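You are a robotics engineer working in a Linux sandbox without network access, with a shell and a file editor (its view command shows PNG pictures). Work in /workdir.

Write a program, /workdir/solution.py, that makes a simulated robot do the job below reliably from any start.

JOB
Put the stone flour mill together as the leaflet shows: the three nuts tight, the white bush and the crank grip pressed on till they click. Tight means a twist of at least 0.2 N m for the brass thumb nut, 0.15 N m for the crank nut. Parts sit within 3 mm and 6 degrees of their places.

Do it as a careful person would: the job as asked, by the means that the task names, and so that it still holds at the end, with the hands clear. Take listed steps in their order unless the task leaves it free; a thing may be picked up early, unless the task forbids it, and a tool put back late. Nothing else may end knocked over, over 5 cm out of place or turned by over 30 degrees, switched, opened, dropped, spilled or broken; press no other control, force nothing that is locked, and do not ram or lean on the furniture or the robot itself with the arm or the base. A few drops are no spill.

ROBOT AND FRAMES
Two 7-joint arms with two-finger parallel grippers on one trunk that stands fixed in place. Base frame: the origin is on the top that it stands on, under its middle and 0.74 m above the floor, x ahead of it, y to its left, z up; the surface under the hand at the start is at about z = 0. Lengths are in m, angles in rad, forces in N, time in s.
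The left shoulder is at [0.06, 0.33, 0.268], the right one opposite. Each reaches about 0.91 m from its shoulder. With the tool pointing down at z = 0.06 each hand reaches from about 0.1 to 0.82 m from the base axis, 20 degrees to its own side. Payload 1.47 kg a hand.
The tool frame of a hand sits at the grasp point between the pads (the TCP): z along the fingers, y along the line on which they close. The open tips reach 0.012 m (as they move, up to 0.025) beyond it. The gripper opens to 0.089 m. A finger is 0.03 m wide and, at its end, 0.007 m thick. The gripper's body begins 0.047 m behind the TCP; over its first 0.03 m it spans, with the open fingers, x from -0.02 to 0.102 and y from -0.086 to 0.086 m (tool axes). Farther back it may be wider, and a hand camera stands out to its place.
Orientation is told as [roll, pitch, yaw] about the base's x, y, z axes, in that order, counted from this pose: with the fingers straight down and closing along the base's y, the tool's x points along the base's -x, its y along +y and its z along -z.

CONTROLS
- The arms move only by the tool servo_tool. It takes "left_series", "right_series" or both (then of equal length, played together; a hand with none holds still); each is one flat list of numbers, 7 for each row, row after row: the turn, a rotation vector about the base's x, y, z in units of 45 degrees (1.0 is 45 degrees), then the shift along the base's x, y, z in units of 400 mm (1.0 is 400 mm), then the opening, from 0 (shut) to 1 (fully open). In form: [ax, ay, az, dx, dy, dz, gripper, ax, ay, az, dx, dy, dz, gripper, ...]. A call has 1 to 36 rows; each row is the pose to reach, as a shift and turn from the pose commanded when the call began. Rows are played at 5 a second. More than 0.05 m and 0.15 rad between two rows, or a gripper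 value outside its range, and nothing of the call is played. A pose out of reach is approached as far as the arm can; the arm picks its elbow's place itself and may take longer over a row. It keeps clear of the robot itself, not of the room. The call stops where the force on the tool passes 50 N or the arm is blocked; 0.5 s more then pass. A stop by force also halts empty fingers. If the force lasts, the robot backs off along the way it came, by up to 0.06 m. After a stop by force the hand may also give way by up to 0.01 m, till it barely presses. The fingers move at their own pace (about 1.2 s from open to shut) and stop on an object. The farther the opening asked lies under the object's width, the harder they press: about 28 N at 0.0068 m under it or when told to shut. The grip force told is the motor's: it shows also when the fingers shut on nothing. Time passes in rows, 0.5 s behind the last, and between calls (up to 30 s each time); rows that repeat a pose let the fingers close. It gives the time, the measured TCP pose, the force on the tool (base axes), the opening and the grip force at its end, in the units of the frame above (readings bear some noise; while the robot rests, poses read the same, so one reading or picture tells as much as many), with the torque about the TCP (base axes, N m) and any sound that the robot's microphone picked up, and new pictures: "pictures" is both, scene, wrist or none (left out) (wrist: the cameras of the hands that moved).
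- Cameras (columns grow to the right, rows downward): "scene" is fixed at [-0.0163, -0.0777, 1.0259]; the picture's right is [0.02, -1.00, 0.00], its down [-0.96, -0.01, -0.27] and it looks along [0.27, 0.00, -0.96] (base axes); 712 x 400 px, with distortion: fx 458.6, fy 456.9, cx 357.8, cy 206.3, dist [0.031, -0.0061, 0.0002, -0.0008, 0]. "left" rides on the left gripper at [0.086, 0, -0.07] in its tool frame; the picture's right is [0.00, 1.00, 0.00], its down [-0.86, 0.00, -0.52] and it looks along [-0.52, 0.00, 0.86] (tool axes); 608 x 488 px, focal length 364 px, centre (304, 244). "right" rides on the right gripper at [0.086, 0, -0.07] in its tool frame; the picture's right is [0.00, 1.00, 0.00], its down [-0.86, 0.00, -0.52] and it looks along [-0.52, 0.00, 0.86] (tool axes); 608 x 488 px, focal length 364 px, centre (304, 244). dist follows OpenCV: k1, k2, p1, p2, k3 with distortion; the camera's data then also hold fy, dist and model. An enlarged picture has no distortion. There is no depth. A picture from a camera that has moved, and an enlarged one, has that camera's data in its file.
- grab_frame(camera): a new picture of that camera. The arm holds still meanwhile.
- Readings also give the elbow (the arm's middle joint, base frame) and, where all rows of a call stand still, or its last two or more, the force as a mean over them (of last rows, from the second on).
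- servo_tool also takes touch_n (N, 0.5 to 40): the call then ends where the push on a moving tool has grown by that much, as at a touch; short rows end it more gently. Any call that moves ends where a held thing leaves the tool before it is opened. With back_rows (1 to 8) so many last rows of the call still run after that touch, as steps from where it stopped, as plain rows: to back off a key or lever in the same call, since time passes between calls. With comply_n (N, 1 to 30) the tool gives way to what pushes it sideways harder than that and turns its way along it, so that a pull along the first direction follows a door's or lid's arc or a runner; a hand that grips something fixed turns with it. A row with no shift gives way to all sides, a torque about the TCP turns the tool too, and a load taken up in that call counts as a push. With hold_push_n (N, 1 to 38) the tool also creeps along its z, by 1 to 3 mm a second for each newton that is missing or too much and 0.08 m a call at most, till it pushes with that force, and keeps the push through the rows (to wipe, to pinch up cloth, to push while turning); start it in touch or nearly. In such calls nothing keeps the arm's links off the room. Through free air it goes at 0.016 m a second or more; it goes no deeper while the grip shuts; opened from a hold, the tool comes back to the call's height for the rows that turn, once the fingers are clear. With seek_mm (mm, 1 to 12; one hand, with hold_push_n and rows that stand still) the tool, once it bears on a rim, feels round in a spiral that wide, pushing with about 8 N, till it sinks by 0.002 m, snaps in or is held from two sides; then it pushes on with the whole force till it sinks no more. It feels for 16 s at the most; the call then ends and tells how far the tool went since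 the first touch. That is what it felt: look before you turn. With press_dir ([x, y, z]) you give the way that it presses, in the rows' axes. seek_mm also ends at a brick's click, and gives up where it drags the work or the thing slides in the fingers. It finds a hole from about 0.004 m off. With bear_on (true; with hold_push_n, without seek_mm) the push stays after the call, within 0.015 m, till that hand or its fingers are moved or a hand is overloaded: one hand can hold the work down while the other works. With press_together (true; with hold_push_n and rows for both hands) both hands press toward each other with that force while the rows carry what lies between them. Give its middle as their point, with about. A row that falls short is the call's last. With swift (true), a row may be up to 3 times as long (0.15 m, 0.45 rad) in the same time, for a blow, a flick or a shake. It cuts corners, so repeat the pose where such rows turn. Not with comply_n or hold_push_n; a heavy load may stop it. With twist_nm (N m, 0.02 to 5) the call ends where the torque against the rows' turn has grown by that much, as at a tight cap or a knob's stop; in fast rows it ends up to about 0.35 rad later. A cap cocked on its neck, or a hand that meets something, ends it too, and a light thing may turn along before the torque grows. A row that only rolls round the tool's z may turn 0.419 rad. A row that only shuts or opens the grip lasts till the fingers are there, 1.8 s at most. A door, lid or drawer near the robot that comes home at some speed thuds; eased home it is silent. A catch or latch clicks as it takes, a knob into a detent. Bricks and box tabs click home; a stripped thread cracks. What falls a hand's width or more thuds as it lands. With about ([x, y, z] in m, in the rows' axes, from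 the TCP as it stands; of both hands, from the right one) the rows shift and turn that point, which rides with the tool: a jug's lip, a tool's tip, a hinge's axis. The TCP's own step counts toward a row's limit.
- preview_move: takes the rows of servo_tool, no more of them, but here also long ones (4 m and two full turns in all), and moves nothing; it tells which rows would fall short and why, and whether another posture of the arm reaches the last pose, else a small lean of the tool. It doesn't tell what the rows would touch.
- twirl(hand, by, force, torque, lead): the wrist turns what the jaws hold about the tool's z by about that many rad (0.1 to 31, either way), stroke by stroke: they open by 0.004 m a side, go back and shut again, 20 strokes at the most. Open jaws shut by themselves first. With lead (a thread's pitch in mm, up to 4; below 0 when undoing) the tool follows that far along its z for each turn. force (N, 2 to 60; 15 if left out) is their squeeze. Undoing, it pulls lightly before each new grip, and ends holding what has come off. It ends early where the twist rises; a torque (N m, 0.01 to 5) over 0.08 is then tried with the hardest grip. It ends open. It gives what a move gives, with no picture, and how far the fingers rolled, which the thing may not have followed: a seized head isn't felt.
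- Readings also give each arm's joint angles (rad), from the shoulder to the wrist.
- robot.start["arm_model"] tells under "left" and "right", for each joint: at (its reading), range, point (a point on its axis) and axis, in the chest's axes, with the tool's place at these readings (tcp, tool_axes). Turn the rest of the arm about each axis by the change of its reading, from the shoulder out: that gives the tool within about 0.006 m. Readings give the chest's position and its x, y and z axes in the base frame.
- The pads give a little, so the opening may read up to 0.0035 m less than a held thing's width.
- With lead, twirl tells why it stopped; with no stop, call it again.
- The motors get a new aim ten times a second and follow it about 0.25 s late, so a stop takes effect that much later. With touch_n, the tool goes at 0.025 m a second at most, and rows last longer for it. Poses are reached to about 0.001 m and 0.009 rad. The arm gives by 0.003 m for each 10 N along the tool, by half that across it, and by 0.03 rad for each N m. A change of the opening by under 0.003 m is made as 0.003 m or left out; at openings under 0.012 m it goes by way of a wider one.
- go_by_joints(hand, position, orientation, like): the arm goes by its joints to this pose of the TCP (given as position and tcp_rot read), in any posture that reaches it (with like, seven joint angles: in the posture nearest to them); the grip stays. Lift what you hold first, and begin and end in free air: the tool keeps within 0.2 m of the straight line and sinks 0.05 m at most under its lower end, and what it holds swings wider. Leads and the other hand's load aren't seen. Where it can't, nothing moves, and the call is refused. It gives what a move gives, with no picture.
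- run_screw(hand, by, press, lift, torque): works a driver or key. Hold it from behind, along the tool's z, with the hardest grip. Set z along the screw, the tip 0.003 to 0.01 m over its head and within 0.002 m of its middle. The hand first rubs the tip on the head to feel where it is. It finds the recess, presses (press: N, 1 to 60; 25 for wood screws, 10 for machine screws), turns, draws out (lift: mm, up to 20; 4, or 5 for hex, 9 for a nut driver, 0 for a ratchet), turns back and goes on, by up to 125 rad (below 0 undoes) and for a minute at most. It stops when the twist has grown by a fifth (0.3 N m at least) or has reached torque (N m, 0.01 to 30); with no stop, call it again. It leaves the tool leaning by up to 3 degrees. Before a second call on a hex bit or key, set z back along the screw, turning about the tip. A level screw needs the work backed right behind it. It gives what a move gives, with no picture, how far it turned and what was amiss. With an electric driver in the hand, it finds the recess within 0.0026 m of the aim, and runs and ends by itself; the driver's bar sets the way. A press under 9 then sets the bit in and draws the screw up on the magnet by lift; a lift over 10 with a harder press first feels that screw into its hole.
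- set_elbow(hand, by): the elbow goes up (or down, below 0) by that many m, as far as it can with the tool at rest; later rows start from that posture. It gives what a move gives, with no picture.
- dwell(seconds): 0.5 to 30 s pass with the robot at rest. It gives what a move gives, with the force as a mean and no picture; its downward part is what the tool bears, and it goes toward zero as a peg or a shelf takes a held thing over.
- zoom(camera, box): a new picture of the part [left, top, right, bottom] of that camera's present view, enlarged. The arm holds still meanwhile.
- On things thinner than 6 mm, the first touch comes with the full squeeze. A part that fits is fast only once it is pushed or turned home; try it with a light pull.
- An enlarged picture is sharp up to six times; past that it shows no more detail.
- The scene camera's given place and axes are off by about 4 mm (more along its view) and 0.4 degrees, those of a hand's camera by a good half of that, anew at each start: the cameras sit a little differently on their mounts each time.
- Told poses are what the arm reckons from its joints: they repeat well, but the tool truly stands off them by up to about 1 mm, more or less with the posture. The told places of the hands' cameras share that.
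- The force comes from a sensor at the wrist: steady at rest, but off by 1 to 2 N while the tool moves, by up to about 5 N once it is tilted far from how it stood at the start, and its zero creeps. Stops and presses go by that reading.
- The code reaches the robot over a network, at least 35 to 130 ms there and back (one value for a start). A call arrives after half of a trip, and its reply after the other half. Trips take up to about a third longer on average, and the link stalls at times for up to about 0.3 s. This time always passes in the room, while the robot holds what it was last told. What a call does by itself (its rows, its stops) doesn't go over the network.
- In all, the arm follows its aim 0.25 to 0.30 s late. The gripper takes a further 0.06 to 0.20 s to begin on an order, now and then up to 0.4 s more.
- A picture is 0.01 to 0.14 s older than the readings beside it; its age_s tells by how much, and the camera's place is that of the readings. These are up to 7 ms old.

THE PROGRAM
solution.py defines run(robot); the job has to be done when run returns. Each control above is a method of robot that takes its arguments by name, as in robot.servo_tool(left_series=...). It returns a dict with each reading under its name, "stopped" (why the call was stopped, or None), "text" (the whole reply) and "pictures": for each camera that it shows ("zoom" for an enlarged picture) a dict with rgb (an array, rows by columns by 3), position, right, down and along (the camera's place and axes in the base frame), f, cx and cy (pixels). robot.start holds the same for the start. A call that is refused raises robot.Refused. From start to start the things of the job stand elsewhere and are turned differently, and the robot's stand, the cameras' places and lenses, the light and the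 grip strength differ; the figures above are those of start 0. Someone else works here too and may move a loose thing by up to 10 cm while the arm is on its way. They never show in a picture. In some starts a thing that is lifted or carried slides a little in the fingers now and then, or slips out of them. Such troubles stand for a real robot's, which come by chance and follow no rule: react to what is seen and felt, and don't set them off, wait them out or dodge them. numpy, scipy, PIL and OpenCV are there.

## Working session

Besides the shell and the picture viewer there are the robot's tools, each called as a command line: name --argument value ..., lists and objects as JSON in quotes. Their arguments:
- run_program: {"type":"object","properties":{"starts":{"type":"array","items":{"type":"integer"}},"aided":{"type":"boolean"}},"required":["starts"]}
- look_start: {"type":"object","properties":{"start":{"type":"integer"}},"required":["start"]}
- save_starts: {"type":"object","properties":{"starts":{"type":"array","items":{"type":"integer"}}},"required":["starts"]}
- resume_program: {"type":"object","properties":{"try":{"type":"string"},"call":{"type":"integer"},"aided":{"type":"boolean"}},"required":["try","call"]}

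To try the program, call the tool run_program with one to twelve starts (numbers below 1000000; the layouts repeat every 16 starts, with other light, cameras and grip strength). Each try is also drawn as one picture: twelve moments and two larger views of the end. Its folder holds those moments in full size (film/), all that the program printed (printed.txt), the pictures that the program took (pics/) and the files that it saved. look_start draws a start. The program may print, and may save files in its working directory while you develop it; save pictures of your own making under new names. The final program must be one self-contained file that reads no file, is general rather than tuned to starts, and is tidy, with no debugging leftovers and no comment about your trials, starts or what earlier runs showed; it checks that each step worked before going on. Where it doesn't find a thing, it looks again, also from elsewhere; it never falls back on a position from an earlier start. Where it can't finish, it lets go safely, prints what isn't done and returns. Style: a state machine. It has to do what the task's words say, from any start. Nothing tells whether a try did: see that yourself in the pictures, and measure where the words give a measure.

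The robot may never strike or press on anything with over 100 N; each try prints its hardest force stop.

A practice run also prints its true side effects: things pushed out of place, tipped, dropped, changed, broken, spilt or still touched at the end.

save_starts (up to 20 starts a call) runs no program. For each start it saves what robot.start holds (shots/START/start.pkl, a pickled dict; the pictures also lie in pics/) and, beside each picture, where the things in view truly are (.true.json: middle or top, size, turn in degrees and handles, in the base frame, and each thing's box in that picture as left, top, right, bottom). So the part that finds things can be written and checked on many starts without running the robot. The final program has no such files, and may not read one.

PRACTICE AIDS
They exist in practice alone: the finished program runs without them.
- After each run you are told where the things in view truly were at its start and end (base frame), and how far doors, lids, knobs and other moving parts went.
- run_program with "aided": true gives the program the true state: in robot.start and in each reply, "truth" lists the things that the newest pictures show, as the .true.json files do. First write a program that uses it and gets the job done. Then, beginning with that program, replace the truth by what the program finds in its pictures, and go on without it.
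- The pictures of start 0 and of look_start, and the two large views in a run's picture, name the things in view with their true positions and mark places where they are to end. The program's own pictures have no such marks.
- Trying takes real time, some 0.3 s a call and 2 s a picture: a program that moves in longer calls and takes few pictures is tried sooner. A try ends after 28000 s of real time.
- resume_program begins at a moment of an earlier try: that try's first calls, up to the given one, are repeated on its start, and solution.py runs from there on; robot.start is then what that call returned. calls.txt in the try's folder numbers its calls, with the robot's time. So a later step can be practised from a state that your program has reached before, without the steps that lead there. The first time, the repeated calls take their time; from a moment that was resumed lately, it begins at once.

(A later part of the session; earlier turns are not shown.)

```bash
cd /workdir/work; cat src/d_arm.py src/e_room.py
```

```text
# ---------------------------------------------------------------- the arms

OPEN = 0.0888
DOWN = np.diag([-1.0, 1.0, -1.0])
MOUNT = Pose((0.0855, 0.0, -0.0695), turned((0.0, -0.5436, 0.0)) @ about_z(math.pi / 2))
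SIDES = ("left", "right")
UPPER_ARM, FOREARM, ELBOW_SET, WRIST, WRIST_OFFSET = 0.2977, 0.3512, 0.2225, 0.247, 0.076
LINK_RADIUS = 0.055


class Trouble(Exception):
    """A step did not go as it should; the state machine decides what comes next."""


def hand_pose(p, yaw, pitch=0.0):
    """A tool pose with the fingers down, pitched about the line on which they close."""
    return Pose(p, about_z(yaw) @ turned((0.0, pitch, 0.0)) @ DOWN)


def tip_length(opening):
    """How far the finger tips reach beyond the TCP."""
    return math.sqrt(0.055 ** 2 - (0.035465 - (OPEN - opening) / 2) ** 2) - 0.030


def line(start, goal, step=0.04, turn=0.13):
    """Rows from one pose straight to another."""
    swing = turn_of(goal.R @ start.R.T)
    count = max(1, math.ceil(np.linalg.norm(goal.p - start.p) / step), math.ceil(np.linalg.norm(swing) / turn))
    return [Pose(start.p + (goal.p - start.p) * share, turned(swing * share) @ start.R)
            for share in np.arange(1, count + 1) / count]


def path(start, legs):
    """Rows along several legs, each a goal with the length of its rows."""
    rows = []
    for goal, step in legs:
        rows += line(rows[-1] if rows else start, goal, step)
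    return rows


def fingers(opening):
    """The two fingers as solids in the tool's frame."""
    half, tip = opening / 2 / MM, tip_length(opening) / MM
    return [Box(-15, 15, side * half, side * (half + thick), tip - high, tip - low)
            for side in (-1, 1) for thick, low, high in ((7.3, 0, 11), (14, 11, 58))]


def hand_body(opening):
    """The rest of the gripper, its camera and the wrist as solids in the tool's frame."""
    half, tip = opening / 2 / MM, tip_length(opening) / MM
    knuckle = min(86, half + 50)
    return [Box(-19, 19, -half - 25, half + 25, -70, tip - 58), Box(-27, 27, -50, 50, -100, -47),
            Box(-19, 19, -knuckle, knuckle, -100, -min(35 + 0.6 * half, 58)), Box(-38, 38, -50, 50, -160, -100),
            Box(27, 103, -17, 17, -100, -62), Box(-56, -35, -25, 25, -118, -78), Box(-46, 46, -46, 46, -300, -160)]


def finger_lines(opening):
    """The straight edges of the fingers that their own camera sees."""
    half, tip = opening / 2 / MM, tip_length(opening) / MM - 1.25
    lines = []
    for s in (-1, 1):
        lines += [[(-10, s * half, tip), (10, s * half, tip)],
                  [(-14, s * half, tip - 5), (-14, s * half, tip - 32)],
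                  [(15, s * (half + 6.95), tip - 5), (15, s * (half + 6.95), tip - 16)]]
    return [Wire(points, closed=False) for points in lines]


def camera_mount(pictures):
    """How a camera sits on its hand, from where its pictures show the open fingers."""
    freedom = Freedom((8 * MM,) * 3, (5 * MM,) * 3 + (0.003,) * 3)
    mounts = [fit_model(finger_lines(OPEN), Pose(), [View(picture, MOUNT)], freedom, pivot=MOUNT.p).pose.inverse
              for picture in pictures]
    shift = np.median([mount.p for mount in mounts], axis=0)
    return min(mounts, key=lambda mount: np.linalg.norm(mount.p - shift)) @ MOUNT


class Arm:
    """One arm: its latest readings, the pose it was last told, what it holds, and its camera."""

    def __init__(self, robot, side):
        self.robot, self.side = robot, side
        self.sign = 1 if side == "left" else -1
        self.model = {name: np.array(value, float) for name, value in robot.start["arm_model"][side].items()}
        self.chest = np.array(robot.start["chest position"], float)
        self.shoulder = self.chest + self.model["point"][0]
        self.parking = hand_pose((0.28, self.sign * 0.73, 0.34), self.sign * 1.07 + math.pi)
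        self.mount, self.lens = MOUNT, robot.start["pictures"][side]
        self.opening = OPEN
        self.load = self.in_hand = self.retreat = None
        self.note(robot.start)
        self.aim = self.tool

    def note(self, reply):
        def reading(name):
            return np.array(reply[f"{self.side}_{name}"], float)

        self.tool = Pose(reading("position"), Rotation.from_euler("xyz", reading("tcp_rot")).as_matrix() @ DOWN)
        self.force, self.joints = reading("wrist_force"), reading("joint angles")
        self.width = float(reading("gripper_width"))
        self.reply = reply
        if self.load:
            self.load.pose = self.tool @ self.in_hand

    @property
    def clicked(self):
        return any(sound in str(self.reply.get("heard")) for sound in ("snap", "click"))

    # -- posture

    def posture(self, pose):
        """The joint angles that reach a pose with the elbow straight up, and the spare reach."""
        hub, z = pose((0.0, 0.0, -WRIST)) - self.shoulder, pose.R[:, 2]
        forearm = unit(hub * (1, 1, 0))
        for _ in range(6):
            offset = unit(forearm - (forearm @ z) * z)
            x, y, up = hub - WRIST_OFFSET * offset
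            bearing, out = math.atan2(y, x), math.hypot(x, y)
            span = math.hypot(out, up)
            bend = (UPPER_ARM ** 2 + span ** 2 - FOREARM ** 2) / (2 * UPPER_ARM * span)
            upper = math.atan2(up, out) + math.acos(min(max(bend, -1), 1))
            fore = math.atan2(up - UPPER_ARM * math.sin(upper), out - UPPER_ARM * math.cos(upper)) - ELBOW_SET
            forearm = np.array([math.cos(fore) * math.cos(bearing), math.cos(fore) * math.sin(bearing), math.sin(fore)])
        across = np.array([-math.sin(bearing), math.cos(bearing), 0.0])
        roll = angle_about(forearm, across, cross(forearm, z))
        wind = angle_about(z, offset, pose.R[:, 0])
        joints = np.array([-self.sign * bearing, 1.392 - upper, 0.0, 0.1815 + upper - fore, -self.sign * roll,
                           math.acos(min(max(forearm @ z, -1), 1)), -self.sign * wind])
        return joints, UPPER_ARM + FOREARM - 5 * MM - span

    def frames(self, joints):
        """The tool's pose at these joint angles, and points along the arm from the shoulder to the wrist."""
        pose, points = Pose(self.chest), []
        for point, R in zip(self.model["point"], turned(self.model["axis"] * (joints - self.model["at"])[:, None])):
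            points.append(pose(point))
            pose = pose @ Pose(point - R @ point, R)
        links = np.vstack([np.linspace(points[a], points[b], 6)[1:] for a, b in ((1, 3), (3, 4))])
        return pose @ Pose(self.model["tcp"], self.model["tool_axes"].T), links

    def swing(self, start, goal):
        """What the arm passes through when its joints turn evenly from one posture to another."""
        count = 3 + int(np.abs(goal - start) @ (20, 15, 10, 15, 8, 8, 3))
        return [self.frames(joints) for joints in np.linspace(start, goal, count)]

    def within_reach(self, pose):
        inward = unit((self.shoulder - pose.p) * (1, 1, 0))
        for _ in range(60):
            if self.posture(pose)[1] >= 0.008:
                break
            pose = pose.shifted(0.004 * inward)
        return pose

    # -- motion

    def series(self, rows):
        values, turn = [], np.zeros(3)
        for pose in rows:
            short = turn_of(pose.R @ self.aim.R.T)
            turn = short if np.linalg.norm(short - turn) < math.pi else short - TURN * unit(short)
            values += [*turn / (math.pi / 4), *(pose.p - self.aim.p) / 0.4, min(max(self.opening / OPEN, 0.0), 1.0)]
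        return [float(value) for value in values]

    def servo(self, rows, **options):
        self.note(self.robot.servo_tool(**{f"{self.side}_series": self.series(rows)}, pictures="none", **options))

    def arrived(self, goal):
        """Tells whether the tool got to where it was sent, and keeps track of the pose it was told."""
        off, twist, load = self.tool.p - goal.p, turn_of(self.tool.R @ goal.R.T), np.linalg.norm(self.force)
        there = np.linalg.norm(off) < (4 + 0.4 * load) * MM and np.linalg.norm(twist) < 0.04
        there, trust = there and not self.reply["stopped"], 0.15 * (load < 4)
        self.aim = Pose(goal.p + trust * off, turned(trust * twist) @ goal.R) if there else self.tool
        return there

    def play(self, rows, **options):
        """Plays rows and tells whether all of them were reached."""
        while rows:
            now, rows = rows[:36], rows[36:]
            self.servo(now, **options)
            if not self.arrived(now[-1]):
                return False
        return True

    def move(self, goal, step=0.04, **options):
        return self.play(line(self.aim, goal, step), **options)

    def roll(self, angle, step=0.4, **options):
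        """Turns the tool clockwise about its own axis, once the jaws are at their opening."""
        angles = np.linspace(0, angle, 1 + math.ceil(abs(angle) / step))
        return self.play([self.aim @ flat(0, 0, yaw=part) for part in angles], **options)

    def wind_to(self, angle):
        """Rolls till the last joint stands at this angle, counted clockwise."""
        return self.roll(angle + self.sign * self.joints[6])

    def set_opening(self, opening):
        self.opening = opening
        self.play([self.aim])

    def swing_to(self, goal):
        """Goes by the joints to a pose, in the plain elbow-up posture, or else along the same way in rows."""
        orientation, joints = Rotation.from_matrix(goal.R @ DOWN).as_euler("xyz"), self.posture(goal)[0]
        try:
            self.note(self.robot.go_by_joints(hand=self.side, position=goal.p.tolist(),
                                              orientation=orientation.tolist(), like=joints.tolist()))
        except self.robot.Refused:
            stops = [tool for tool, _ in self.swing(self.joints, joints)[1:-1]] + [goal]
            return self.play(path(self.aim, [(stop, 0.04) for stop in stops]))
        return self.arrived(goal)

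    def twirl(self, by, torque):
        """Screws on what lies between the jaws, and tells whether the torque was reached."""
        self.note(self.robot.twirl(hand=self.side, by=by, torque=torque, lead=THREAD / MM))
        self.aim, self.opening = self.tool, self.width
        return "torque" in str(self.reply["stopped"])

    def back_off(self):
        """Opens the jaws a little and goes back to the free pose that the tool came from."""
        goal, self.retreat, self.opening = self.retreat, None, min(self.width + 0.016, OPEN)
        self.play([self.aim] + line(self.aim, Pose(goal.p, self.aim.R), 0.012))

    def lean(self, force):
        """Presses straight down, making up for the arm's give, and tells whether something clicked."""
        outward, start = unit((self.aim.p - self.shoulder) * (1, 1, 0)), self.aim
        clicked = False
        for _ in range(16):
            more = min(force + 2 - self.force[2], 4)
            goal = self.aim.shifted(MM * (0.12 * self.force * (1, 1, 0) - more * (0.45 * UP + 0.2 * outward)))
            self.servo([goal])
            self.aim, clicked = goal, self.clicked
            if clicked or self.reply["stopped"] or self.force[2] > force or start.p[2] - self.tool.p[2] > 6 * MM:
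                break
        if self.reply["stopped"]:
            self.aim = self.tool
        self.move(start, 4 * MM)
        return clicked

    # -- the camera

    def view_of(self, picture, tool=None):
        tool = tool or self.tool
        return View(picture, tool @ self.mount, [(fingers(self.width), tool)])

    def picture(self):
        return self.robot.grab_frame(camera=self.side)["pictures"][self.side]

    def close_view(self, points, margin=4 * MM):
        """An enlarged picture that takes in the given points."""
        whole = self.view_of(self.lens)
        size = whole.size.astype(float)
        pixels = np.clip(whole.project(points), 0, size)
        span = np.ptp(pixels, axis=0) + 2 * margin / abs(whole.grain(np.mean(points, axis=0)))
        half = size / 2 * np.clip((span / size).max(), 1 / 6, 1.0)
        middle = np.clip((pixels.min(0) + pixels.max(0)) / 2, half, size - half)
        box = [int(round(value)) for value in (*(middle - half), *(middle + half))]
        return self.view_of(self.robot.zoom(camera=self.side, box=box)["pictures"]["zoom"])


# ---------------------------------------------------------------- the room

def skin(box, gap):
    """Points on the faces of a box."""
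    axes = [np.linspace(a, b, math.ceil((b - a) / gap) + 1) for a, b in zip(box.low, box.high)]
    points = np.array(np.meshgrid(*axes)).reshape(3, -1).T
    return points[(np.isclose(points, box.low) | np.isclose(points, box.high)).any(axis=1)]


@functools.lru_cache(maxsize=None)
def hand_skin(millimetres):
    opening = millimetres * MM
    return np.vstack([skin(box, 8 * MM) for box in fingers(opening)]
                     + [skin(box, max(12 * MM, -0.2 * box.high[2])) for box in hand_body(opening)])


def hand_points(opening):
    """Points all over the fingers, the gripper, its camera and the wrist."""
    return hand_skin(round(min(max(opening, 0.0), OPEN) / MM))


def swept_points(opening):
    """The same for a hand that turns all the way round."""
    points = hand_points(opening)
    return np.vstack([points[i % 7::7] @ about_z(i * TURN / 16) for i in range(16)])


@functools.lru_cache(maxsize=None)
def solid_points(solid):
    if isinstance(solid, Lathe):
        return np.vstack([solid.at + level(arc(r, count=17), z) for r, z in solid.profile])
    return np.vstack([along(level(solid.loops[0], z), 6 * MM)[0] for z in (solid.low[2], solid.high[2])])


@functools.lru_cache(maxsize=None)
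def part_points(kind):
    return np.vstack([solid_points(solid) for solid in kind.solids if not isinstance(solid, Wire)])


def column(x, y, top, radius=0.0, half=None, yaw=0.0):
    """An upright obstacle: a round one, or an oblong one of these half sizes."""
    return (x, y, math.cos(yaw), math.sin(yaw), *(half or (0.0, 0.0)), radius, top)


def columns_of(solids, pose):
    for solid in solids:
        middle, half = pose((solid.low + solid.high) / 2), (solid.high - solid.low) / 2
        top = middle[2] + np.abs(pose.R[2]) @ half
        if isinstance(solid, Lathe) and abs(pose.R[2, 2]) > 0.95:
            yield column(*middle[:2], top, half[0])
        elif not isinstance(solid, Wire):
            level_axis = np.abs(pose.R[2]).argmin()
            yaw = math.atan2(pose.R[1, level_axis], pose.R[0, level_axis])
            yield column(*middle[:2], top, half=tuple((np.abs(about_z(-yaw) @ pose.R) @ half)[:2]), yaw=yaw)


def gaps(points, columns):
    """For each point and column, how far the point is beside it and how far above it."""
    x, y, c, s, a, b, radius, top = np.asarray(columns, np.float32).T
    points = np.asarray(points, np.float32)
    dx, dy = points[:, :1] - x, points[:, 1:2] - y
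    u, v = np.abs(c * dx + s * dy) - a, np.abs(c * dy - s * dx) - b
    beside = np.hypot(np.maximum(u, 0), np.maximum(v, 0)) + np.minimum(np.maximum(u, v), 0) - radius
    return beside, points[:, 2:] - top


def clearance(points, columns, enough=0.04):
    """How near the points come to any column; below zero they are within one."""
    low, high = points.min(axis=0), points.max(axis=0)
    beside, above = gaps([(*(low + high)[:2] / 2, low[2])], columns)
    near = (beside[0] < apart(low, high) / 2 + enough) & (above[0] < enough)
    if not near.any():
        return enough
    columns = np.asarray(columns)[near]
    beside, above = gaps(points[points[:, 2] < columns[:, 7].max() + enough], columns)
    gap = np.hypot(np.maximum(beside, 0), np.maximum(above, 0)) + np.minimum(np.maximum(beside, above), 0)
    return min(float(gap.min()), enough)


TRUNK = [column(0, 0, 0.05, 0.058), column(-0.022, 0, 0.118, half=(0.1, 0.03)), column(-0.03, 0, 1.0, 0.045)]


def foot_of(arm):
    return column(*arm.shoulder[:2], 0.34, 0.066)


@dataclass(eq=False)
class Thing:
    """A part on the table, in a hand or, with its step, on the mill."""
    kind: Kind
    pose: Pose
    step: Step = None
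    fast: bool = False

    @property
    def middle(self):
        return self.pose(self.kind.middle)

    @property
    def corners(self):
        return self.pose(self.kind.corners)

    @property
    def top(self):
        return self.corners[:, 2].max()

    @property
    def columns(self):
        return list(columns_of(self.kind.solids, self.pose))


class Room:
    """What is known to stand within the arms' reach, the spots seen to be table,
    and the poses that an arm failed to get to."""

    def __init__(self, arms):
        self.arms = arms
        self.things, self.clutter, self.denied = [], [], []
        self.floor = np.zeros((0, 3))

    def other(self, arm):
        return self.arms[1 - self.arms.index(arm)]

    @property
    def mill(self):
        return [thing for thing in self.things if thing.step or thing.kind is BASE]

    @property
    def loose(self):
        return [thing for thing in self.things if not thing.step and thing.kind is not BASE]

    @property
    def base(self):
        return self.fitted(BASE)

    def fitted(self, kind):
        return next(thing for thing in self.mill if thing.kind is kind)

    def done(self, step):
        return next((thing for thing in self.things if thing.step is step), None)

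    def seat(self, step, mate=None):
        """Where a step's part comes to rest, going by the part it ends on or by another mate."""
        frame = self.fitted(mate or step.onto).pose
        return flat(*frame(step.at * (1, 1, 0))[:2], step.at[2] + step.proud, frame.yaw)

    def move_mill(self, pose):
        change = pose @ self.base.pose.inverse
        for thing in self.mill:
            thing.pose = change @ thing.pose

    def bodies(self, around):
        """The parts that may hide some of this one."""
        return [(thing.kind.solids, thing.pose) for thing in self.things
                if thing is not around and apart(thing.middle, around.middle) < 0.2]


class Space:
    """What one arm has to keep clear of, with the other arm parked or at a given pose."""

    def __init__(self, room, arm, without=(), other_tool=None):
        self.room, self.arm, other = room, arm, room.other(arm)
        tool, links = other.frames(other.posture(other_tool or other.parking)[0])
        columns = [*TRUNK, *room.clutter, foot_of(other), *columns_of(fingers(0.05) + hand_body(0.05), tool),
                   *(column(x, y, z + LINK_RADIUS, LINK_RADIUS) for x, y, z in links),
                   *(piece for thing in room.things if thing not in without for piece in thing.columns)]
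        self.for_links, self.for_hand = np.array(columns), np.array(columns + [foot_of(arm)])

    def gap(self, tool, links, points):
        return min(clearance(tool(points), self.for_hand), clearance(links, self.for_links, 0.1) - LINK_RADIUS)

    def comfort(self, tool):
        """How far the arm is from its limits at a pose: above zero it gets there, from one on with room to spare."""
        joints, reach = self.arm.posture(tool)
        wrist = tool((0.0, 0.0, -WRIST))
        if any(arm is self.arm and apart(pose.p, tool.p) < 0.02 and pose.angle_to(tool) < 0.3
               for arm, pose in self.room.denied):
            return -1.0
        return min((2.75 - max(abs(joints[4]), abs(joints[6]))) / 0.6, (joints[5] - 0.35) / 0.3, (reach - 0.008) / 0.04,
                   *((apart(wrist, arm.shoulder) - 0.185) / 0.04 for arm in self.room.arms))

    def ease(self, tool, points, rise=0.06):
        """Like comfort, for a hand that comes down to a pose and has to pass what stands there."""
        comfort = min(self.comfort(tool), self.comfort(tool.raised(rise)))
        if comfort < 0:
            return comfort
        links = self.arm.frames(self.arm.posture(tool)[0])[1]
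        over_table = tool(points[points[:, 2] < -0.03])[:, 2].min()
        room = (min(self.gap(tool, links, points), over_table) - 3 * MM) / 0.012
        return min(comfort, room, 1.0) + 0.04 * (min(comfort, 3) + min(room, 3)) * (room > 0)

    def passage(self, start, goal, points, margin):
        """The stops of a clear swing between two postures, close enough to follow it; None if it isn't clear."""
        frames = self.arm.swing(start, goal)
        if any(self.gap(tool, links, points) < margin or tool(points)[:, 2].min() < 0.02 for tool, links in frames):
            return None
        places = np.array([tool.p for tool, _ in frames])
        bulge = np.linalg.norm(places - np.linspace(places[0], places[-1], len(places)), axis=1).max()
        sag = min(places[0, 2], places[-1, 2]) - places[:, 2].min()
        legs = math.ceil(math.sqrt(max(bulge / 0.16, sag / 0.035, 1.0)))
        return [self.arm.frames(joints)[0] for joints in np.linspace(start, goal, legs + 1)[1:-1]]

    def route(self, goal, points):
        """The pose to rise to and the stops to swing through, on the lowest clear way to above a goal."""
        arm = self.arm
        drift = arm.joints - arm.posture(arm.tool)[0]
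        for margin, tucked, height in itertools.product((0.018, 0.005), (False, True), np.arange(0.06, 0.42, 0.02)):
            stops = [arm.within_reach(pose.raised(max(0.0, height - pose.p[2]))) for pose in (arm.aim, goal)]
            postures = [arm.posture(stops[0])[0] + drift, arm.posture(stops[1])[0]]
            if tucked:
                halfway = arm.frames((postures[0] + postures[1]) / 2)[0]
                outward = unit((halfway.p - arm.shoulder) * (1, 1, 0))
                stops.insert(1, Pose((*(arm.shoulder + 0.33 * outward)[:2], height), halfway.R))
                postures.insert(1, arm.posture(stops[1])[0])
            swings = []
            for start, end, stop in zip(postures, postures[1:], stops[1:]):
                between = self.passage(start, end, points, margin)
                if between is None:
                    break
                swings += [*between, stop]
            else:
                return stops[0], swings
        return None
```

```bash
cd /workdir/work; cat src/g_plan.py
```

```text
# ---------------------------------------------------------------- planning

DRAWER_RUN = 0.086
STAND_OFF = 0.06


@dataclass
class Errand:
    """One trip with one part. The grasp is the tool's pose in the part's frame; the rest is how the part
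    will lie when it is put on the table."""
    thing: Thing
    arm: Arm
    hold: Hold
    grasp: Pose
    rest: Pose
    ease: float
    merit: float
    goal: Pose = None
    step: Step = None

    def to(self, goal, ease, step=None):
        wind = [self.arm.posture(pose @ self.grasp)[0][6] for pose in (self.thing.pose, goal)] if ease > 0 else (0, 0)
        return Errand(self.thing, self.arm, self.hold, self.grasp, self.rest, min(self.ease, ease),
                      self.merit + 0.3 * ease - 0.02 * abs(wind[1] - wind[0]), goal, step)

    @property
    def rank(self):
        return self.ease > 0, self.ease + self.merit

    def laden(self):
        return np.vstack([hand_points(self.hold.opening), self.grasp.inverse(part_points(self.thing.kind))])


def best(errands):
    return max(errands, key=lambda errand: errand.rank, default=None)


def feasible(errand):
    return errand is not None and errand.ease > 0


def grasp_pose(spot, hold, heading, pitch=0.0):
    """The tool with its tips at a spot; when it is pitched, with their lower corner there."""
    corner = np.sign(pitch) * np.array([10 * MM, 0.0, -0.5 * MM])
    return hand_pose(spot, heading, pitch) @ Pose(corner - (0.0, 0.0, tip_length(hold.width)))


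def resting(kind, R):
    """A part in this attitude on the table, with its middle over the origin."""
    return Pose((*-(R @ kind.middle)[:2], -(part_points(kind) @ R[2]).min()), R)


def grasps(thing, any_way):
    """The ways to take a part: the hold, the grasp, its pitch, and how the part will then be put down."""
    kind, axis, hold = thing.kind, thing.pose.R[:, 2], thing.kind.holds[0]
    upright = resting(kind, np.eye(3))
    if axis[2] > 0.9:
        for hold in kind.holds if any_way else [hold]:
            for heading, pitch in itertools.product(hold.headings, (0, 0.2, -0.2, 0.4, -0.4) if any_way else (0,)):
                yield hold, grasp_pose(hold.spot, hold, heading, pitch), pitch, upright
    elif any_way and axis[2] > -0.7:
        x, y, z = thing.pose((*hold.spot[:2], max(hold.spot[2], 0.65 * kind.height)))
        heading = math.atan2(axis[1], axis[0])
        for turn, pitch in ((0, 0.9), (0, 1.05), (math.pi, -0.6)):
            tool = grasp_pose((x, y, max(z - 10 * MM, MM)), hold, heading + turn, pitch)
            yield hold, thing.pose.inverse @ tool, 0.0, upright
    elif any_way:
        x, y, z = thing.pose((*hold.spot[:2], kind.height))
        for heading in hold.headings:
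            tool = grasp_pose((x, y, z + MM), hold, thing.pose.yaw + heading, 0.9)
            on_side = turned(-math.pi / 2 * tool.R[:, 1]) @ thing.pose.R
            yield hold, thing.pose.inverse @ tool, 0.0, resting(kind, on_side)


def spins(pose, period):
    return [pose.spun(angle) for angle in np.arange(0, TURN - 0.01, period or TURN / 24)]


def drawn_out(pose, by):
    return pose.shifted(-by * pose.R[:, 1])


class Planner:
    """Chooses hands, grasps and places so that every move is within reach and clear."""

    def __init__(self, room):
        self.room = room
        self.site = None
        self.busy = None

    def spaces(self, without):
        return {arm: Space(self.room, arm, without) for arm in self.room.arms}

    def picks(self, thing, spaces, any_way):
        picks = []
        for hold, grasp, pitch, rest in grasps(thing, any_way):
            tool, points = thing.pose @ grasp, hand_points(hold.opening)
            if any_way and clearance(tool(points[points[:, 2] < -0.035]), thing.columns) < 2 * MM:
                continue
            for arm, space in spaces.items():
                ease = space.ease(tool, points)
                merit = 0.3 * ease - abs(pitch) - 0.2 * thing.kind.holds.index(hold) + 0.15 * (arm is self.busy)
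                picks.append(Errand(thing, arm, hold, grasp, rest, ease, merit))
        return sorted(picks, key=lambda pick: pick.rank, reverse=True)

    @staticmethod
    def placing(space, pick, goal, step):
        """The ease of putting a part at its goal."""
        if step is None:
            return space.ease(goal @ pick.grasp, pick.laden)
        ease = space.ease(goal @ pick.grasp, hand_points(pick.hold.opening), max(step.entry - step.at[2], 0.03) + 0.02)
        if step.kind is DRAWER:
            ease = min(ease, space.ease(drawn_out(goal, DRAWER_RUN + 0.012) @ pick.grasp, pick.laden))
        return ease

    def direct(self, thing, goals, step, without=()):
        """The best single trip of a part to one of the goals."""
        spaces, known, errands = self.spaces((thing, *without)), {}, []
        picks = [pick for pick in self.picks(thing, spaces, step is None) if pick.ease > 0]
        for arm in self.room.arms:
            for pick, goal in itertools.product([pick for pick in picks if pick.arm is arm][:12], goals):
                tool = goal @ pick.grasp
                key = (arm, *np.round([*tool.p, *tool.R[:, 0]], 3))
                if key not in known:
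                    known[key] = self.placing(spaces[arm], pick, goal, step)
                errands.append(pick.to(goal, known[key], step))
        return best(errands)

    def blocker(self, errand):
        """The loose part that is most in the way of an errand."""
        points = [(errand.thing.pose @ errand.grasp)(hand_points(errand.hold.opening))]
        if errand.goal:
            runs = (0.0, DRAWER_RUN + 0.012) if errand.step and errand.step.kind is DRAWER else (0.0,)
            points += [(drawn_out(errand.goal, run) @ errand.grasp)(errand.laden) for run in runs]
        return min((thing for thing in self.room.loose if thing is not errand.thing),
                   key=lambda thing: min(clearance(some, thing.columns, 0.2) for some in points))

    def free_spots(self, thing):
        """Spots with room for a part and the fingers, off the base's site and the drawer's way; nearest first."""
        site, floor = self.site or self.room.base.pose, self.room.floor
        front = 0.05 if self.room.done(LEAFLET[1]) else 0.15
        columns = [*TRUNK, *self.room.clutter, *map(foot_of, self.room.arms),
                   column(*site((0, -front / 2, 0))[:2], 1, half=(0.085, 0.055 + front / 2), yaw=site.yaw),
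                   *(piece for other in self.room.things if other is not thing for piece in other.columns)]
        spare = gaps(floor, columns)[0].min(axis=1) - apart(thing.kind.low, thing.kind.high) / 2.5
        cost = sum(np.linalg.norm(floor - place * (1, 1, 0), axis=1) for place in (thing.middle, site.p))
        spots = []
        for i in np.argsort(cost - 4 * np.minimum(spare, 0.04)):
            if spare[i] > 0.016 and all(apart(floor[i], spot) > 0.035 for spot in spots):
                spots.append(floor[i])
        return spots

    def put_away(self, picks, spaces, suits=lambda errand: True):
        """A trip to the nearest free spot that suits, with one of these grasps."""
        for spot in self.free_spots(picks[0].thing)[:80]:
            errands = []
            for pick, turn in itertools.product(picks, np.arange(12) * TURN / 12):
                goal = flat(*spot, turn) @ pick.rest
                errands.append(pick.to(goal, self.placing(spaces[pick.arm], pick, goal, None)))
            for errand in sorted(errands, key=lambda errand: errand.rank, reverse=True)[:3]:
                if errand.ease >= min(0.5, picks[-1].ease) and suits(errand):
                    return errand
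        return None

    def aside(self, thing, suits=lambda errand: True, waiting=()):
        """Moves a part to a free spot or, if it is hemmed in, its neighbour first."""
        spaces = self.spaces((thing,))
        picks = [pick for pick in self.picks(thing, spaces, True) if pick.ease > 0]
        if picks:
            few = [pick for arm in spaces for pick in [pick for pick in picks if pick.arm is arm][:2]]
            return self.put_away(sorted(few, key=lambda pick: -pick.ease), spaces, suits)
        pick = best(self.picks(thing, self.spaces((thing, *self.room.loose)), True))
        if feasible(pick) and thing not in waiting:
            return self.aside(self.blocker(pick), waiting=(*waiting, thing))
        return None

    def toward(self, thing, goals, step):
        """The next trip that gets a part nearer to one of the goals."""
        errand = self.direct(thing, goals, step)
        if feasible(errand):
            return errand
        errand = self.direct(thing, goals, step, self.room.loose)
        if feasible(errand):
            return self.aside(self.blocker(errand))

        def suits(trip):
            then = self.direct(Thing(thing.kind, trip.goal), goals, step, (thing, *self.room.loose))
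            return trip.rest.lean > 0.1 or (feasible(then) and then.ease > 0.2)

        return self.aside(thing, suits)

    def errand_for(self, step):
        room = self.room
        if not room.done(LEAFLET[0]) and self.workable(room.base.pose) <= 0:
            if self.site is None or self.workable(self.site) <= 0:
                self.site = self.better_site()
            return self.site and self.toward(room.base, [self.site], None)
        self.site = None
        goals = spins(room.seat(step), step.period)
        if step.kind is CRANK:
            eases = [self.clamp(goal, CRANK.height, room.fitted(SHAFT))[0] for goal in goals]
            goals = [goal for goal, ease in zip(goals, eases) if ease >= min(0.8, max(eases))]
        things = sorted((thing for thing in room.loose if thing.kind is step.kind),
                        key=lambda thing: apart(thing.pose.p, goals[0].p))
        return next(filter(None, (self.toward(thing, goals, step) for thing in things)), None)

    def over(self, spot, hold, without, turn=0.0, arms=None, other_tool=None):
        """The ease, arm and pose with which a hand best works at a spot from above, free to turn by so much."""
        choices = []
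        for arm in arms or self.room.arms:
            space = Space(self.room, arm, without, other_tool)
            tool = grasp_pose(spot, hold, 0.0)
            tool = tool.spun(-arm.sign * arm.posture(tool)[0][6] - turn / 2)
            choices.append((space.ease(tool, swept_points(hold.opening)), arm, tool))
        return max(choices, key=lambda choice: choice[0] * (1.1 if choice[1] is self.busy else 1.0))

    def clamp(self, crank, width, *without, nut=True):
        """The ease, arm and pose with which a level hand best closes over the crank's end and leaves room
        for the other hand at the nut; and that hand's pose."""
        centre, points, choices = crank((*np.multiply(PIN, MM), width / 2)), hand_points(width + 0.018), []
        for arm in self.room.arms:
            space = Space(self.room, arm, without)
            for slant, side in itertools.product(np.radians(range(-90, 91, 15)), (UP, -UP)):
                way = -about_z(crank.yaw + slant)[:, 0]
                tool = Pose(centre, np.column_stack([cross(side, way), side, way])).advanced(0.011 - tip_length(width))
                ease = min(space.ease(tool, points, 0.0), space.ease(tool.advanced(-STAND_OFF), points))
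                choices.append((ease - 0.05 * abs(slant), arm, tool, None))
        choices.sort(key=lambda choice: -choice[0])
        if nut:
            hold, few = CRANK_NUT.holds[0], choices[:4]
            spot = np.append(crank.p[:2], LEAFLET[-2].at[2]) + hold.spot
            partners = [self.over(spot, hold, without, 0.0, [self.room.other(arm)], tool) for _, arm, tool, _ in few]
            choices = [(min(choice[0], ease), *choice[1:3], tool) for choice, (ease, _, tool) in zip(few, partners)]
        return max(choices, key=lambda choice: choice[0])

    def workable(self, site):
        """The least ease of the steps that need the most room, with the base at a site and loose parts gone."""
        trial = Room(self.room.arms)
        trial.clutter, trial.things = self.room.clutter, [Thing(BASE, site)]
        planner = Planner(trial)
        spaces, eases = planner.spaces(()), []
        for step in LEAFLET:
            thing = Thing(step.kind, trial.seat(step, BASE))
            hold = step.kind.holds[0]
            if step.kind in (DRAWER, BRIDGE):
                eases.append(max(self.placing(space, Errand(thing, arm, hold, grasp, Pose(), 1, 0), thing.pose, step)
                                 for arm, space in spaces.items() for _, grasp, _, _ in grasps(thing, False)))
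            elif step.kind is NUT:
                eases.append(planner.over(thing.pose(hold.spot), hold, ())[0])
            elif step.kind is CRANK and min(eases) > 0:
                clamps = (planner.clamp(goal, CRANK.height)[0] for goal in spins(thing.pose, SIXTH))
                eases.append(next((ease for ease in clamps if ease > 0.3), -1.0))
        return min(eases)

    def better_site(self):
        """A workable site near the middle of the table, with few parts in the way."""
        room, sites = self.room, []
        outline = part_points(BASE) * (1.2, 1.3, 0)
        outline = np.vstack([outline, outline * (0.4, 1, 0) - (0, 0.11, 0)])[::4]
        fixed = TRUNK + room.clutter
        for spot in room.floor[np.linalg.norm(room.floor - (0.3, 0.0, 0.0), axis=1) < 0.12][::3]:
            for site in spins(flat(*spot), TURN / 12):
                if clearance(site(outline), fixed) > 0.01:
                    in_way = sum(clearance(site(outline), thing.columns) < 0.005 for thing in room.loose)
                    sites.append((in_way + 5 * apart(spot, (0.3, 0.0)), site))
        sites.sort(key=lambda pair: pair[0])
        return next((site for _, site in sites[:25] if self.workable(site) > 0.5), None)
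```

```bash
cd /workdir/work; cat src/h_job.py src/z_run.py
```

```text
# ---------------------------------------------------------------- the state machine

SEEN = 0.33
PATIENCE = 9
STROKE = 4.8


def hover_over(tool, thing):
    return tool.raised(max(0.03, thing.top + 0.055 - tool.p[2]))


class Job:
    """Each state is a method that does its work and returns the next state."""

    def __init__(self, robot):
        self.robot = robot
        self.arms = [Arm(robot, side) for side in SIDES]
        self.room = Room(self.arms)
        self.planner = Planner(self.room)
        self.step = self.errand = self.sought = self.first_sight = None
        self.setbacks = collections.Counter()
        self.finished = False

    def run(self, state=State.SURVEY):
        while state:
            try:
                state = getattr(self, state.name.lower())()
            except (Trouble, self.robot.Refused) as trouble:
                self.note_setback(f"could not {state.value}: {trouble}")
                state = {State.RECOVER: State.LEAVE, State.LEAVE: None}.get(state, State.RECOVER)

    def note_setback(self, text):
        print(f"{self.step.kind.name if self.step else 'mill'}: {text}")
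        self.setbacks[self.step] += 1

    @property
    def worn_out(self):
        return self.setbacks[self.step] > PATIENCE

    # -- moving

    def travel(self, arm, goal):
        """Takes a hand and its load to a pose in free air."""
        if np.linalg.norm(goal.p - arm.aim.p) < 0.045 and goal.angle_to(arm.aim) < 0.3:
            there = arm.move(goal, 0.02)
        else:
            points = hand_points(max(arm.width, arm.opening))
            if arm.load:
                points = np.vstack([points, arm.in_hand(part_points(arm.load.kind))])
            route = Space(self.room, arm, (arm.load,), self.room.other(arm).aim).route(goal, points)
            there = route and self.follow(arm, *route, goal)
        if not there:
            if not arm.reply["stopped"]:
                self.room.denied.append((arm, goal))
            raise Trouble(f"the {arm.side} hand did not get there")

    @staticmethod
    def follow(arm, rise, swings, goal):
        def reach(pose):
            return np.linalg.norm(pose.p - arm.aim.p) < 2 * MM or arm.move(pose)

        return reach(rise) and all(map(arm.swing_to, swings)) and reach(goal)

    def park(self, arm):
        if apart(arm.tool.p, arm.parking.p) > 0.02:
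            self.travel(arm, arm.parking)

    def take_over(self, arm):
        self.park(self.room.other(arm))
        self.planner.busy = arm

    @staticmethod
    def descend(arm, tool, opening):
        """Comes down to a pose with the jaws at an opening, ready to stop at a touch."""
        arm.opening, arm.retreat = opening, arm.aim
        legs = [(tool.raised(0.02), 0.02), (tool, 5 * MM)]
        arm.play([arm.aim] + path(arm.aim, legs), touch_n=8)
        if np.linalg.norm(arm.tool.p - tool.p) > 2.5 * MM:
            raise Trouble("something is in the fingers' way")

    @staticmethod
    def let_go(arm, thing, opening):
        """Opens the jaws and rises to where the camera has the part in view."""
        arm.load, arm.retreat, arm.opening = None, None, opening
        arm.play([arm.aim] + path(arm.aim, [(arm.aim.raised(0.01), 0.01), (hover_over(arm.aim, thing), 0.025)]))

    # -- looking

    def measure(self, arm, thing, search, view=None):
        """Fits a part that rests on something to a close picture."""
        turns = (0,)
        if thing.kind.period or 0.3 < thing.pose.lean < 2.8:
            turns = np.radians((-8, -4, 0, 4, 8) if search > 5 * MM else (-3, 0, 3))
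        freedom = Freedom((search, search, 0), (5 * MM, 5 * MM, 0, 0, 0, 0.1 if len(turns) > 1 else 0),
                          [(0, 0, turn) for turn in turns])
        view = view or arm.close_view(thing.corners, search + 2 * MM)
        return fit_model(thing.kind.solids, thing.pose, [view], freedom, self.room.bodies(thing))

    def sight(self, arm, thing, search):
        """Looks at a part, notes where it is, and tells whether it was there."""
        fit = self.measure(arm, thing, search)
        if fit.share < SEEN or fit.count < 25:
            return False
        if thing.kind is BASE:
            self.room.move_mill(fit.pose)
        else:
            thing.pose = fit.pose
        return True

    @staticmethod
    def measure_load(arm, view, guess, search=0.0):
        """Fits the held part, free to have slid and swung between the pads; the pose is in the tool's frame."""
        kind = arm.load.kind
        turns = [(0, turn, 0) for turn in (np.linspace(-0.3, 0.3, 7) if search else (0,))]
        freedom = Freedom((search, 0, search), (3 * MM, 0.5 * MM, 3 * MM, 0.003, 0.1, 0.05 if kind.period else 0),
                          turns, arm.tool.R)
        fit = fit_model(kind.solids, arm.tool @ guess, [view], freedom)
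        return Fit(arm.tool.inverse @ fit.pose, fit.share, fit.count)

    def mind_load(self, arm):
        """Sees whether the held part still sits as it was taken, and notes it if it has slid."""
        if arm.width < self.errand.hold.width - 3 * MM:
            raise Trouble("it is no longer held")
        first, kind = self.first_sight, arm.load.kind
        view = arm.close_view(arm.load.corners, 8 * MM)
        fit = self.measure_load(arm, view, first.pose)
        if fit.share < 0.85 * first.share:
            wide = self.measure_load(arm, view, first.pose, 8 * MM)
            fit = wide if wide.share > 1.15 * fit.share else fit
        if fit.share < 0.15:
            raise Trouble("it can't be made out in the fingers")
        if np.linalg.norm(fit.pose(kind.middle) - first.pose(kind.middle)) > MM or fit.pose.angle_to(first.pose) > 0.04:
            arm.in_hand = fit.pose @ first.pose.inverse @ arm.in_hand
            arm.load.pose, self.first_sight = arm.tool @ arm.in_hand, fit

    def lookout(self, arm, above, mate):
        """The pose next to this one from which the held part hides least of its mate."""
        space, choices = Space(self.room, arm), []
        for back, side in itertools.product((0, 0.015, 0.03, 0.045), (0, -0.025, 0.025)):
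            tool = above.shifted(above.R @ (-back, side, 0))
            bodies = [(arm.load.kind.solids, tool @ arm.in_hand), *self.room.bodies(mate)]
            if space.comfort(tool) > 0 or back == side == 0:
                count = len(contour(mate.kind.solids, mate.pose, arm.view_of(arm.lens, tool), 3 * MM, bodies)[0])
                choices.append(((count + 20) * (1 - 5 * math.hypot(back, side)), tool))
        return max(choices, key=lambda choice: choice[0])[1]

    def goal(self, mate):
        """The errand's goal on the mill as that has last been seen."""
        seat, period = self.room.seat(self.step, mate), self.step.period
        turn = wrap(self.errand.goal.yaw - seat.yaw)
        return seat.spun(turn - wrap(turn, period) if period else turn)

    # -- the states

    def choose(self):
        for self.step in LEAFLET:
            thing = self.room.done(self.step)
            if thing and (thing.fast or not self.step.fasten):
                continue
            if self.worn_out:
                return State.LEAVE
            if thing:
                return self.step.fasten
            self.errand = self.planner.errand_for(self.step)
            if not self.errand:
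                self.note_setback("found no way to bring it")
                return State.SURVEY
            return State.LOCATE
        self.step = None
        return State.LEAVE if self.worn_out else State.FINISH

    def locate(self):
        errand = self.errand
        arm, thing, before = errand.arm, errand.thing, errand.thing.pose
        self.take_over(arm)
        self.travel(arm, hover_over(thing.pose @ errand.grasp, thing))
        if not self.sight(arm, thing, 12 * MM):
            self.sought = thing
            return State.SEARCH
        moved = apart(before(thing.kind.middle), thing.middle) > 5 * MM or before.angle_to(thing.pose) > 0.1
        return State.CHOOSE if moved else State.GRASP

    def grasp(self):
        errand = self.errand
        arm, thing, hold = errand.arm, errand.thing, errand.hold
        self.descend(arm, thing.pose @ errand.grasp, hold.opening)
        arm.set_opening(0.0)
        if abs(arm.width - hold.width) > 2.5 * MM:
            raise Trouble(f"the jaws closed to {arm.width / MM:.0f} mm")
        view = arm.close_view(thing.corners, 8 * MM)
        fit = self.measure(arm, thing, 2 * MM, view)
        arm.load, arm.in_hand = thing, arm.tool.inverse @ (fit.pose if fit.share > SEEN else thing.pose)
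        self.first_sight = self.measure_load(arm, view, arm.in_hand)
        if not arm.move(arm.aim.raised(0.035), 0.012):
            raise Trouble("it did not come along")
        arm.retreat = None
        return State.ALIGN if errand.step else State.SET_DOWN

    def set_down(self):
        errand = self.errand
        arm, thing, goal = errand.arm, errand.thing, errand.goal
        self.travel(arm, goal.raised(0.03) @ arm.in_hand.inverse)
        if not self.worn_out:
            self.mind_load(arm)
        legs = [(goal.raised(0.01), 5 * MM), (goal.raised(-0.006), 1.2 * MM)]
        arm.play(path(arm.aim, [(pose @ arm.in_hand.inverse, step) for pose, step in legs]), touch_n=5)
        thing.pose = goal
        self.let_go(arm, thing, errand.hold.opening)
        if self.sight(arm, thing, 6 * MM) or self.worn_out:
            return State.CHOOSE
        self.sought = thing
        return State.SEARCH

    def align(self):
        room, step, arm = self.room, self.step, self.errand.arm
        goal = self.goal(step.over)
        if step.kind is DRAWER:
            self.travel(arm, drawn_out(goal, DRAWER_RUN + 0.01).raised(0.012) @ arm.in_hand.inverse)
        else:
            above = goal.raised(self.over_mill(goal) - goal.p[2]) @ arm.in_hand.inverse
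            self.travel(arm, self.lookout(arm, above, room.fitted(step.over)))
        self.mind_load(arm)
        if not self.sight(arm, room.base, 8 * MM):
            self.sought = room.base
            return State.SEARCH
        for mate in dict.fromkeys((step.onto, step.over)):
            if mate not in (BASE, RUNNER):
                self.sight(arm, room.fitted(mate), 4 * MM)
        return State.SLIDE if step.kind is DRAWER else State.INSERT

    def over_mill(self, goal):
        """The height at which the held part passes over all of the mill."""
        return max(thing.top for thing in self.room.mill) + 0.012

    def insert(self):
        step, arm = self.step, self.errand.arm
        start, end = self.goal(step.over), self.goal(step.onto)
        gentle = step.push < 8

        def tool(pose, height):
            return pose.raised(height - pose.p[2]) @ arm.in_hand.inverse

        def short():
            return arm.load.pose.p[2] - end.p[2]

        rest = end.p[2]
        legs = [(tool(start, self.over_mill(start)), 0.02), (tool(start, step.entry + 3 * MM), 5 * MM)]
        if step.entry > rest + 0.01:
            legs += [(tool(start, step.entry - 4 * MM), MM), (tool(end, rest + 5 * MM), 5 * MM)]
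        last = (tool(end, rest + (0.5 * MM if step.kind is GRIP else -4 * MM)), MM)
        arm.play(path(arm.aim, [*legs, last]), touch_n=step.push)
        if short() > 1.8 * MM and not gentle and self.setbacks[step]:
            arm.play([arm.aim] * 3, hold_push_n=9, seek_mm=3)
            arm.move(arm.aim.raised(-max(short(), 0) - 4 * MM), 2 * MM, touch_n=step.push)
        if short() <= 1.8 * MM:
            return State.CHECK
        self.note_setback(f"it stuck {short() / MM:.0f} mm over its seat")
        arm.move(arm.aim.raised(self.over_mill(start) - arm.load.pose.p[2]), 0.01)
        return State.ALIGN if self.setbacks[step] % 3 else State.RECOVER

    def slide(self):
        arm, end = self.errand.arm, self.goal(BASE)
        marks = ((DRAWER_RUN, 5 * MM), (0.068, 1.5 * MM), (0.004, 5 * MM), (-0.004, MM))
        legs = [(drawn_out(end, out) @ arm.in_hand.inverse, step) for out, step in marks]
        arm.play(path(arm.aim, legs), touch_n=self.step.push)
        short = (end.p - arm.load.pose.p) @ end.R[:, 1]
        if short <= 1.8 * MM:
            return State.CHECK
        self.note_setback(f"it stuck {short / MM:.0f} mm before its place")
        arm.move(arm.aim.shifted((short - DRAWER_RUN - 0.01) * end.R[:, 1]), 0.01)
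        return State.ALIGN if self.setbacks[self.step] % 3 else State.RECOVER

    def check(self):
        room, step, errand = self.room, self.step, self.errand
        arm, thing = errand.arm, errand.thing
        thing.pose = self.goal(step.onto)
        self.let_go(arm, thing, errand.hold.opening)
        seen = self.sight(arm, thing, 5 * MM)
        if seen and apart(thing.pose.p, room.seat(step).p) > 2.5 * MM:
            self.sight(arm, room.base, 8 * MM)
        if seen and apart(thing.pose.p, room.seat(step).p) < 3 * MM:
            thing.step = step
            print(f"{step.kind.name}: in place")
            return State.CHOOSE
        self.note_setback("it does not sit in its place")
        self.sought = thing
        return State.CHOOSE if seen else State.SEARCH

    def come_over(self, arm, thing, tool):
        """Takes a hand over a round part on the mill, and returns its working pose as set right by close looks."""
        before = thing.pose.p
        self.travel(arm, hover_over(tool, thing))
        if not self.sight(arm, self.room.base, 8 * MM):
            raise Trouble("the mill is not where it was")
        self.sight_twice(arm, thing)
        return tool.shifted(thing.pose.p - before)

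    def sight_twice(self, arm, thing):
        """Finds the place and the height of a part under the hand by looking at it from opposite sides."""
        across, targets = [], []
        for wind in sorted((-TURN / 4, TURN / 4), key=lambda wind: abs(wind + arm.sign * arm.joints[6])):
            arm.wind_to(wind)
            fit = self.measure(arm, thing, 6 * MM)
            if fit.share < SEEN:
                raise Trouble(f"the {thing.kind.name} is not where it was")
            middle = fit.pose(thing.kind.middle)
            ray = unit(middle - arm.tool(arm.mount.p))
            across.append(np.eye(3) - np.outer(ray, ray))
            targets.append(across[-1] @ middle)
        thing.pose = thing.pose.shifted(np.linalg.solve(sum(across), sum(targets)) - thing.middle)

    def clamp_crank(self, width, nut):
        """Closes a level hand over and under the crank's end; returns that arm and the other hand's pose."""
        crank = self.room.fitted(CRANK)
        own = [thing for thing in self.room.mill if thing.kind in (CRANK, GRIP, CRANK_NUT)]
        ease, arm, tool, partner = self.planner.clamp(crank.pose, width, *own, nut=nut)
        if ease <= 0:
            raise Trouble("no hand gets at the crank")
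        self.take_over(arm)
        arm.set_opening(width + 0.018)
        self.travel(arm, tool.advanced(-STAND_OFF))
        arm.retreat = arm.aim
        if not arm.move(tool, 5 * MM, touch_n=8):
            raise Trouble("something is in the fingers' way")
        arm.set_opening(0.0)
        if abs(arm.width - width) > 3 * MM:
            raise Trouble(f"the jaws closed to {arm.width / MM:.0f} mm")
        return arm, partner

    @staticmethod
    def run_down(arm, nut):
        """Spins a nut down in long strokes, slowly on its last turn, till it resists."""
        fall = THREAD * STROKE / TURN
        for _ in range(12):
            nut.pose, arm.opening = nut.pose.raised(-fall), nut.kind.holds[0].width + 8 * MM
            arm.wind_to(-STROKE / 2)
            arm.opening = 0.0
            arm.play([arm.aim, arm.aim.raised(-fall)])
            if not arm.roll(STROKE, 0.4 if nut.pose.p[2] > nut.step.at[2] + THREAD else 0.18, twist_nm=0.12):
                break
        arm.opening = nut.kind.holds[0].width + 8 * MM
        arm.wind_to(0.0)

    def tighten(self):
        step, nut, holder = self.step, self.room.done(self.step), None
        hold = nut.kind.holds[0]
        if nut.kind is CRANK_NUT:
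            holder, tool = self.clamp_crank(CRANK.height, True)
            arm = self.room.other(holder)
            tool = grasp_pose(nut.pose(hold.spot), hold, tool.yaw)
        else:
            _, arm, tool = self.planner.over(nut.pose(hold.spot), hold, (nut,))
            self.take_over(arm)
        tool = self.come_over(arm, nut, tool)
        self.descend(arm, Pose(tool.p, arm.aim.R), hold.opening)
        self.run_down(arm, nut)
        tight = any(arm.twirl(2, step.twist + 0.1) for _ in range(4))
        nut.pose = nut.pose.raised(step.at[2] - nut.pose.p[2])
        self.let_go(arm, nut, hold.opening)
        if holder:
            holder.back_off()
        self.sight_twice(arm, nut)
        if not tight or nut.pose.p[2] > step.at[2] + step.proud / 2:
            raise Trouble("it did not come down tight")
        nut.fast = True
        print(f"{nut.kind.name}: tight")
        return State.CHOOSE

    def press(self):
        bush, astride = self.room.done(self.step), Hold(18, 0)
        _, arm, tool = self.planner.over(bush.pose((0, 0, BUSH.height)), astride, self.room.mill)
        self.take_over(arm)
        tool = Pose(self.come_over(arm, bush, tool).p, arm.aim.R)
        self.descend(arm, tool.raised(5 * MM), astride.width)
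        arm.move(tool.raised(-4 * MM), MM, touch_n=2)
        bush.fast = arm.lean(30)
        arm.back_off()
        if not bush.fast:
            raise Trouble("it did not click")
        bush.pose = bush.pose.raised(self.step.at[2] - bush.pose.p[2])
        print("bush: clicked home")
        return State.CHOOSE

    def squeeze(self):
        grip = self.room.done(self.step)
        width = grip.top - self.room.fitted(CRANK).pose.p[2]
        arm, _ = self.clamp_crank(width, False)
        grip.fast = arm.clicked
        arm.back_off()
        if not grip.fast:
            raise Trouble("it did not click")
        print("crank grip: clicked home")
        return State.CHOOSE

    def finish(self):
        room = self.room
        nut, crank, hold = room.fitted(CRANK_NUT), room.fitted(CRANK), CRANK_NUT.holds[0]
        _, arm, tool = self.planner.over(nut.pose(hold.spot), hold, [nut, crank, room.fitted(GRIP)])
        self.take_over(arm)
        tool = self.come_over(arm, nut, tool)
        self.sight(arm, crank, 6 * MM)
        turn = wrap(crank.pose.yaw - room.base.pose.yaw)
        if abs(turn) < math.radians(1.5):
            self.finished = True
            return State.LEAVE
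        arm.wind_to(-turn / 2)
        self.descend(arm, Pose(tool.p, arm.aim.R), hold.opening)
        arm.set_opening(0.0)
        start, past = arm.tool.yaw, math.copysign(0.1, turn) if abs(turn) > 0.2 else 0.0
        angles = [*np.linspace(0, turn + past, 3 + int(abs(turn) / 0.1)), turn]
        arm.play([arm.aim.spun(-angle) for angle in angles], twist_nm=0.1)
        for thing in (crank, room.fitted(GRIP)):
            thing.pose = thing.pose.spun(wrap(arm.tool.yaw - start), nut.pose.p)
        self.let_go(arm, nut, hold.opening)
        self.setbacks[None] += 3
        return State.CHOOSE

    def recover(self):
        reply = self.robot.dwell(seconds=0.5)
        for arm in self.arms:
            arm.note(reply)
            arm.arrived(arm.aim)
        for arm in sorted(self.arms, key=lambda arm: arm.tool.R[2, 2]):
            if arm.load and arm.width > self.errand.hold.width - 3 * MM:
                pick = Errand(arm.load, arm, self.errand.hold, arm.in_hand.inverse, self.errand.rest, 1.0, 0.0)
                self.errand = self.planner.put_away([pick], self.planner.spaces((arm.load,)))
                if not self.errand:
                    raise Trouble("there is no free spot")
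                return State.SET_DOWN
            self.sought, arm.load = self.sought or arm.load, None
            if arm.retreat:
                arm.back_off()
        return State.SEARCH if self.sought else State.CHOOSE

    def leave(self):
        for arm in self.arms:
            self.park(arm)
        for step in LEAFLET:
            thing = self.room.done(step)
            if not thing:
                print(f"not done: the {step.kind.name} is not fitted")
            elif step.fasten and not thing.fast:
                print(f"not done: the {step.kind.name} is not made fast")
        return None


def run(robot):
    Job(robot).run()
```

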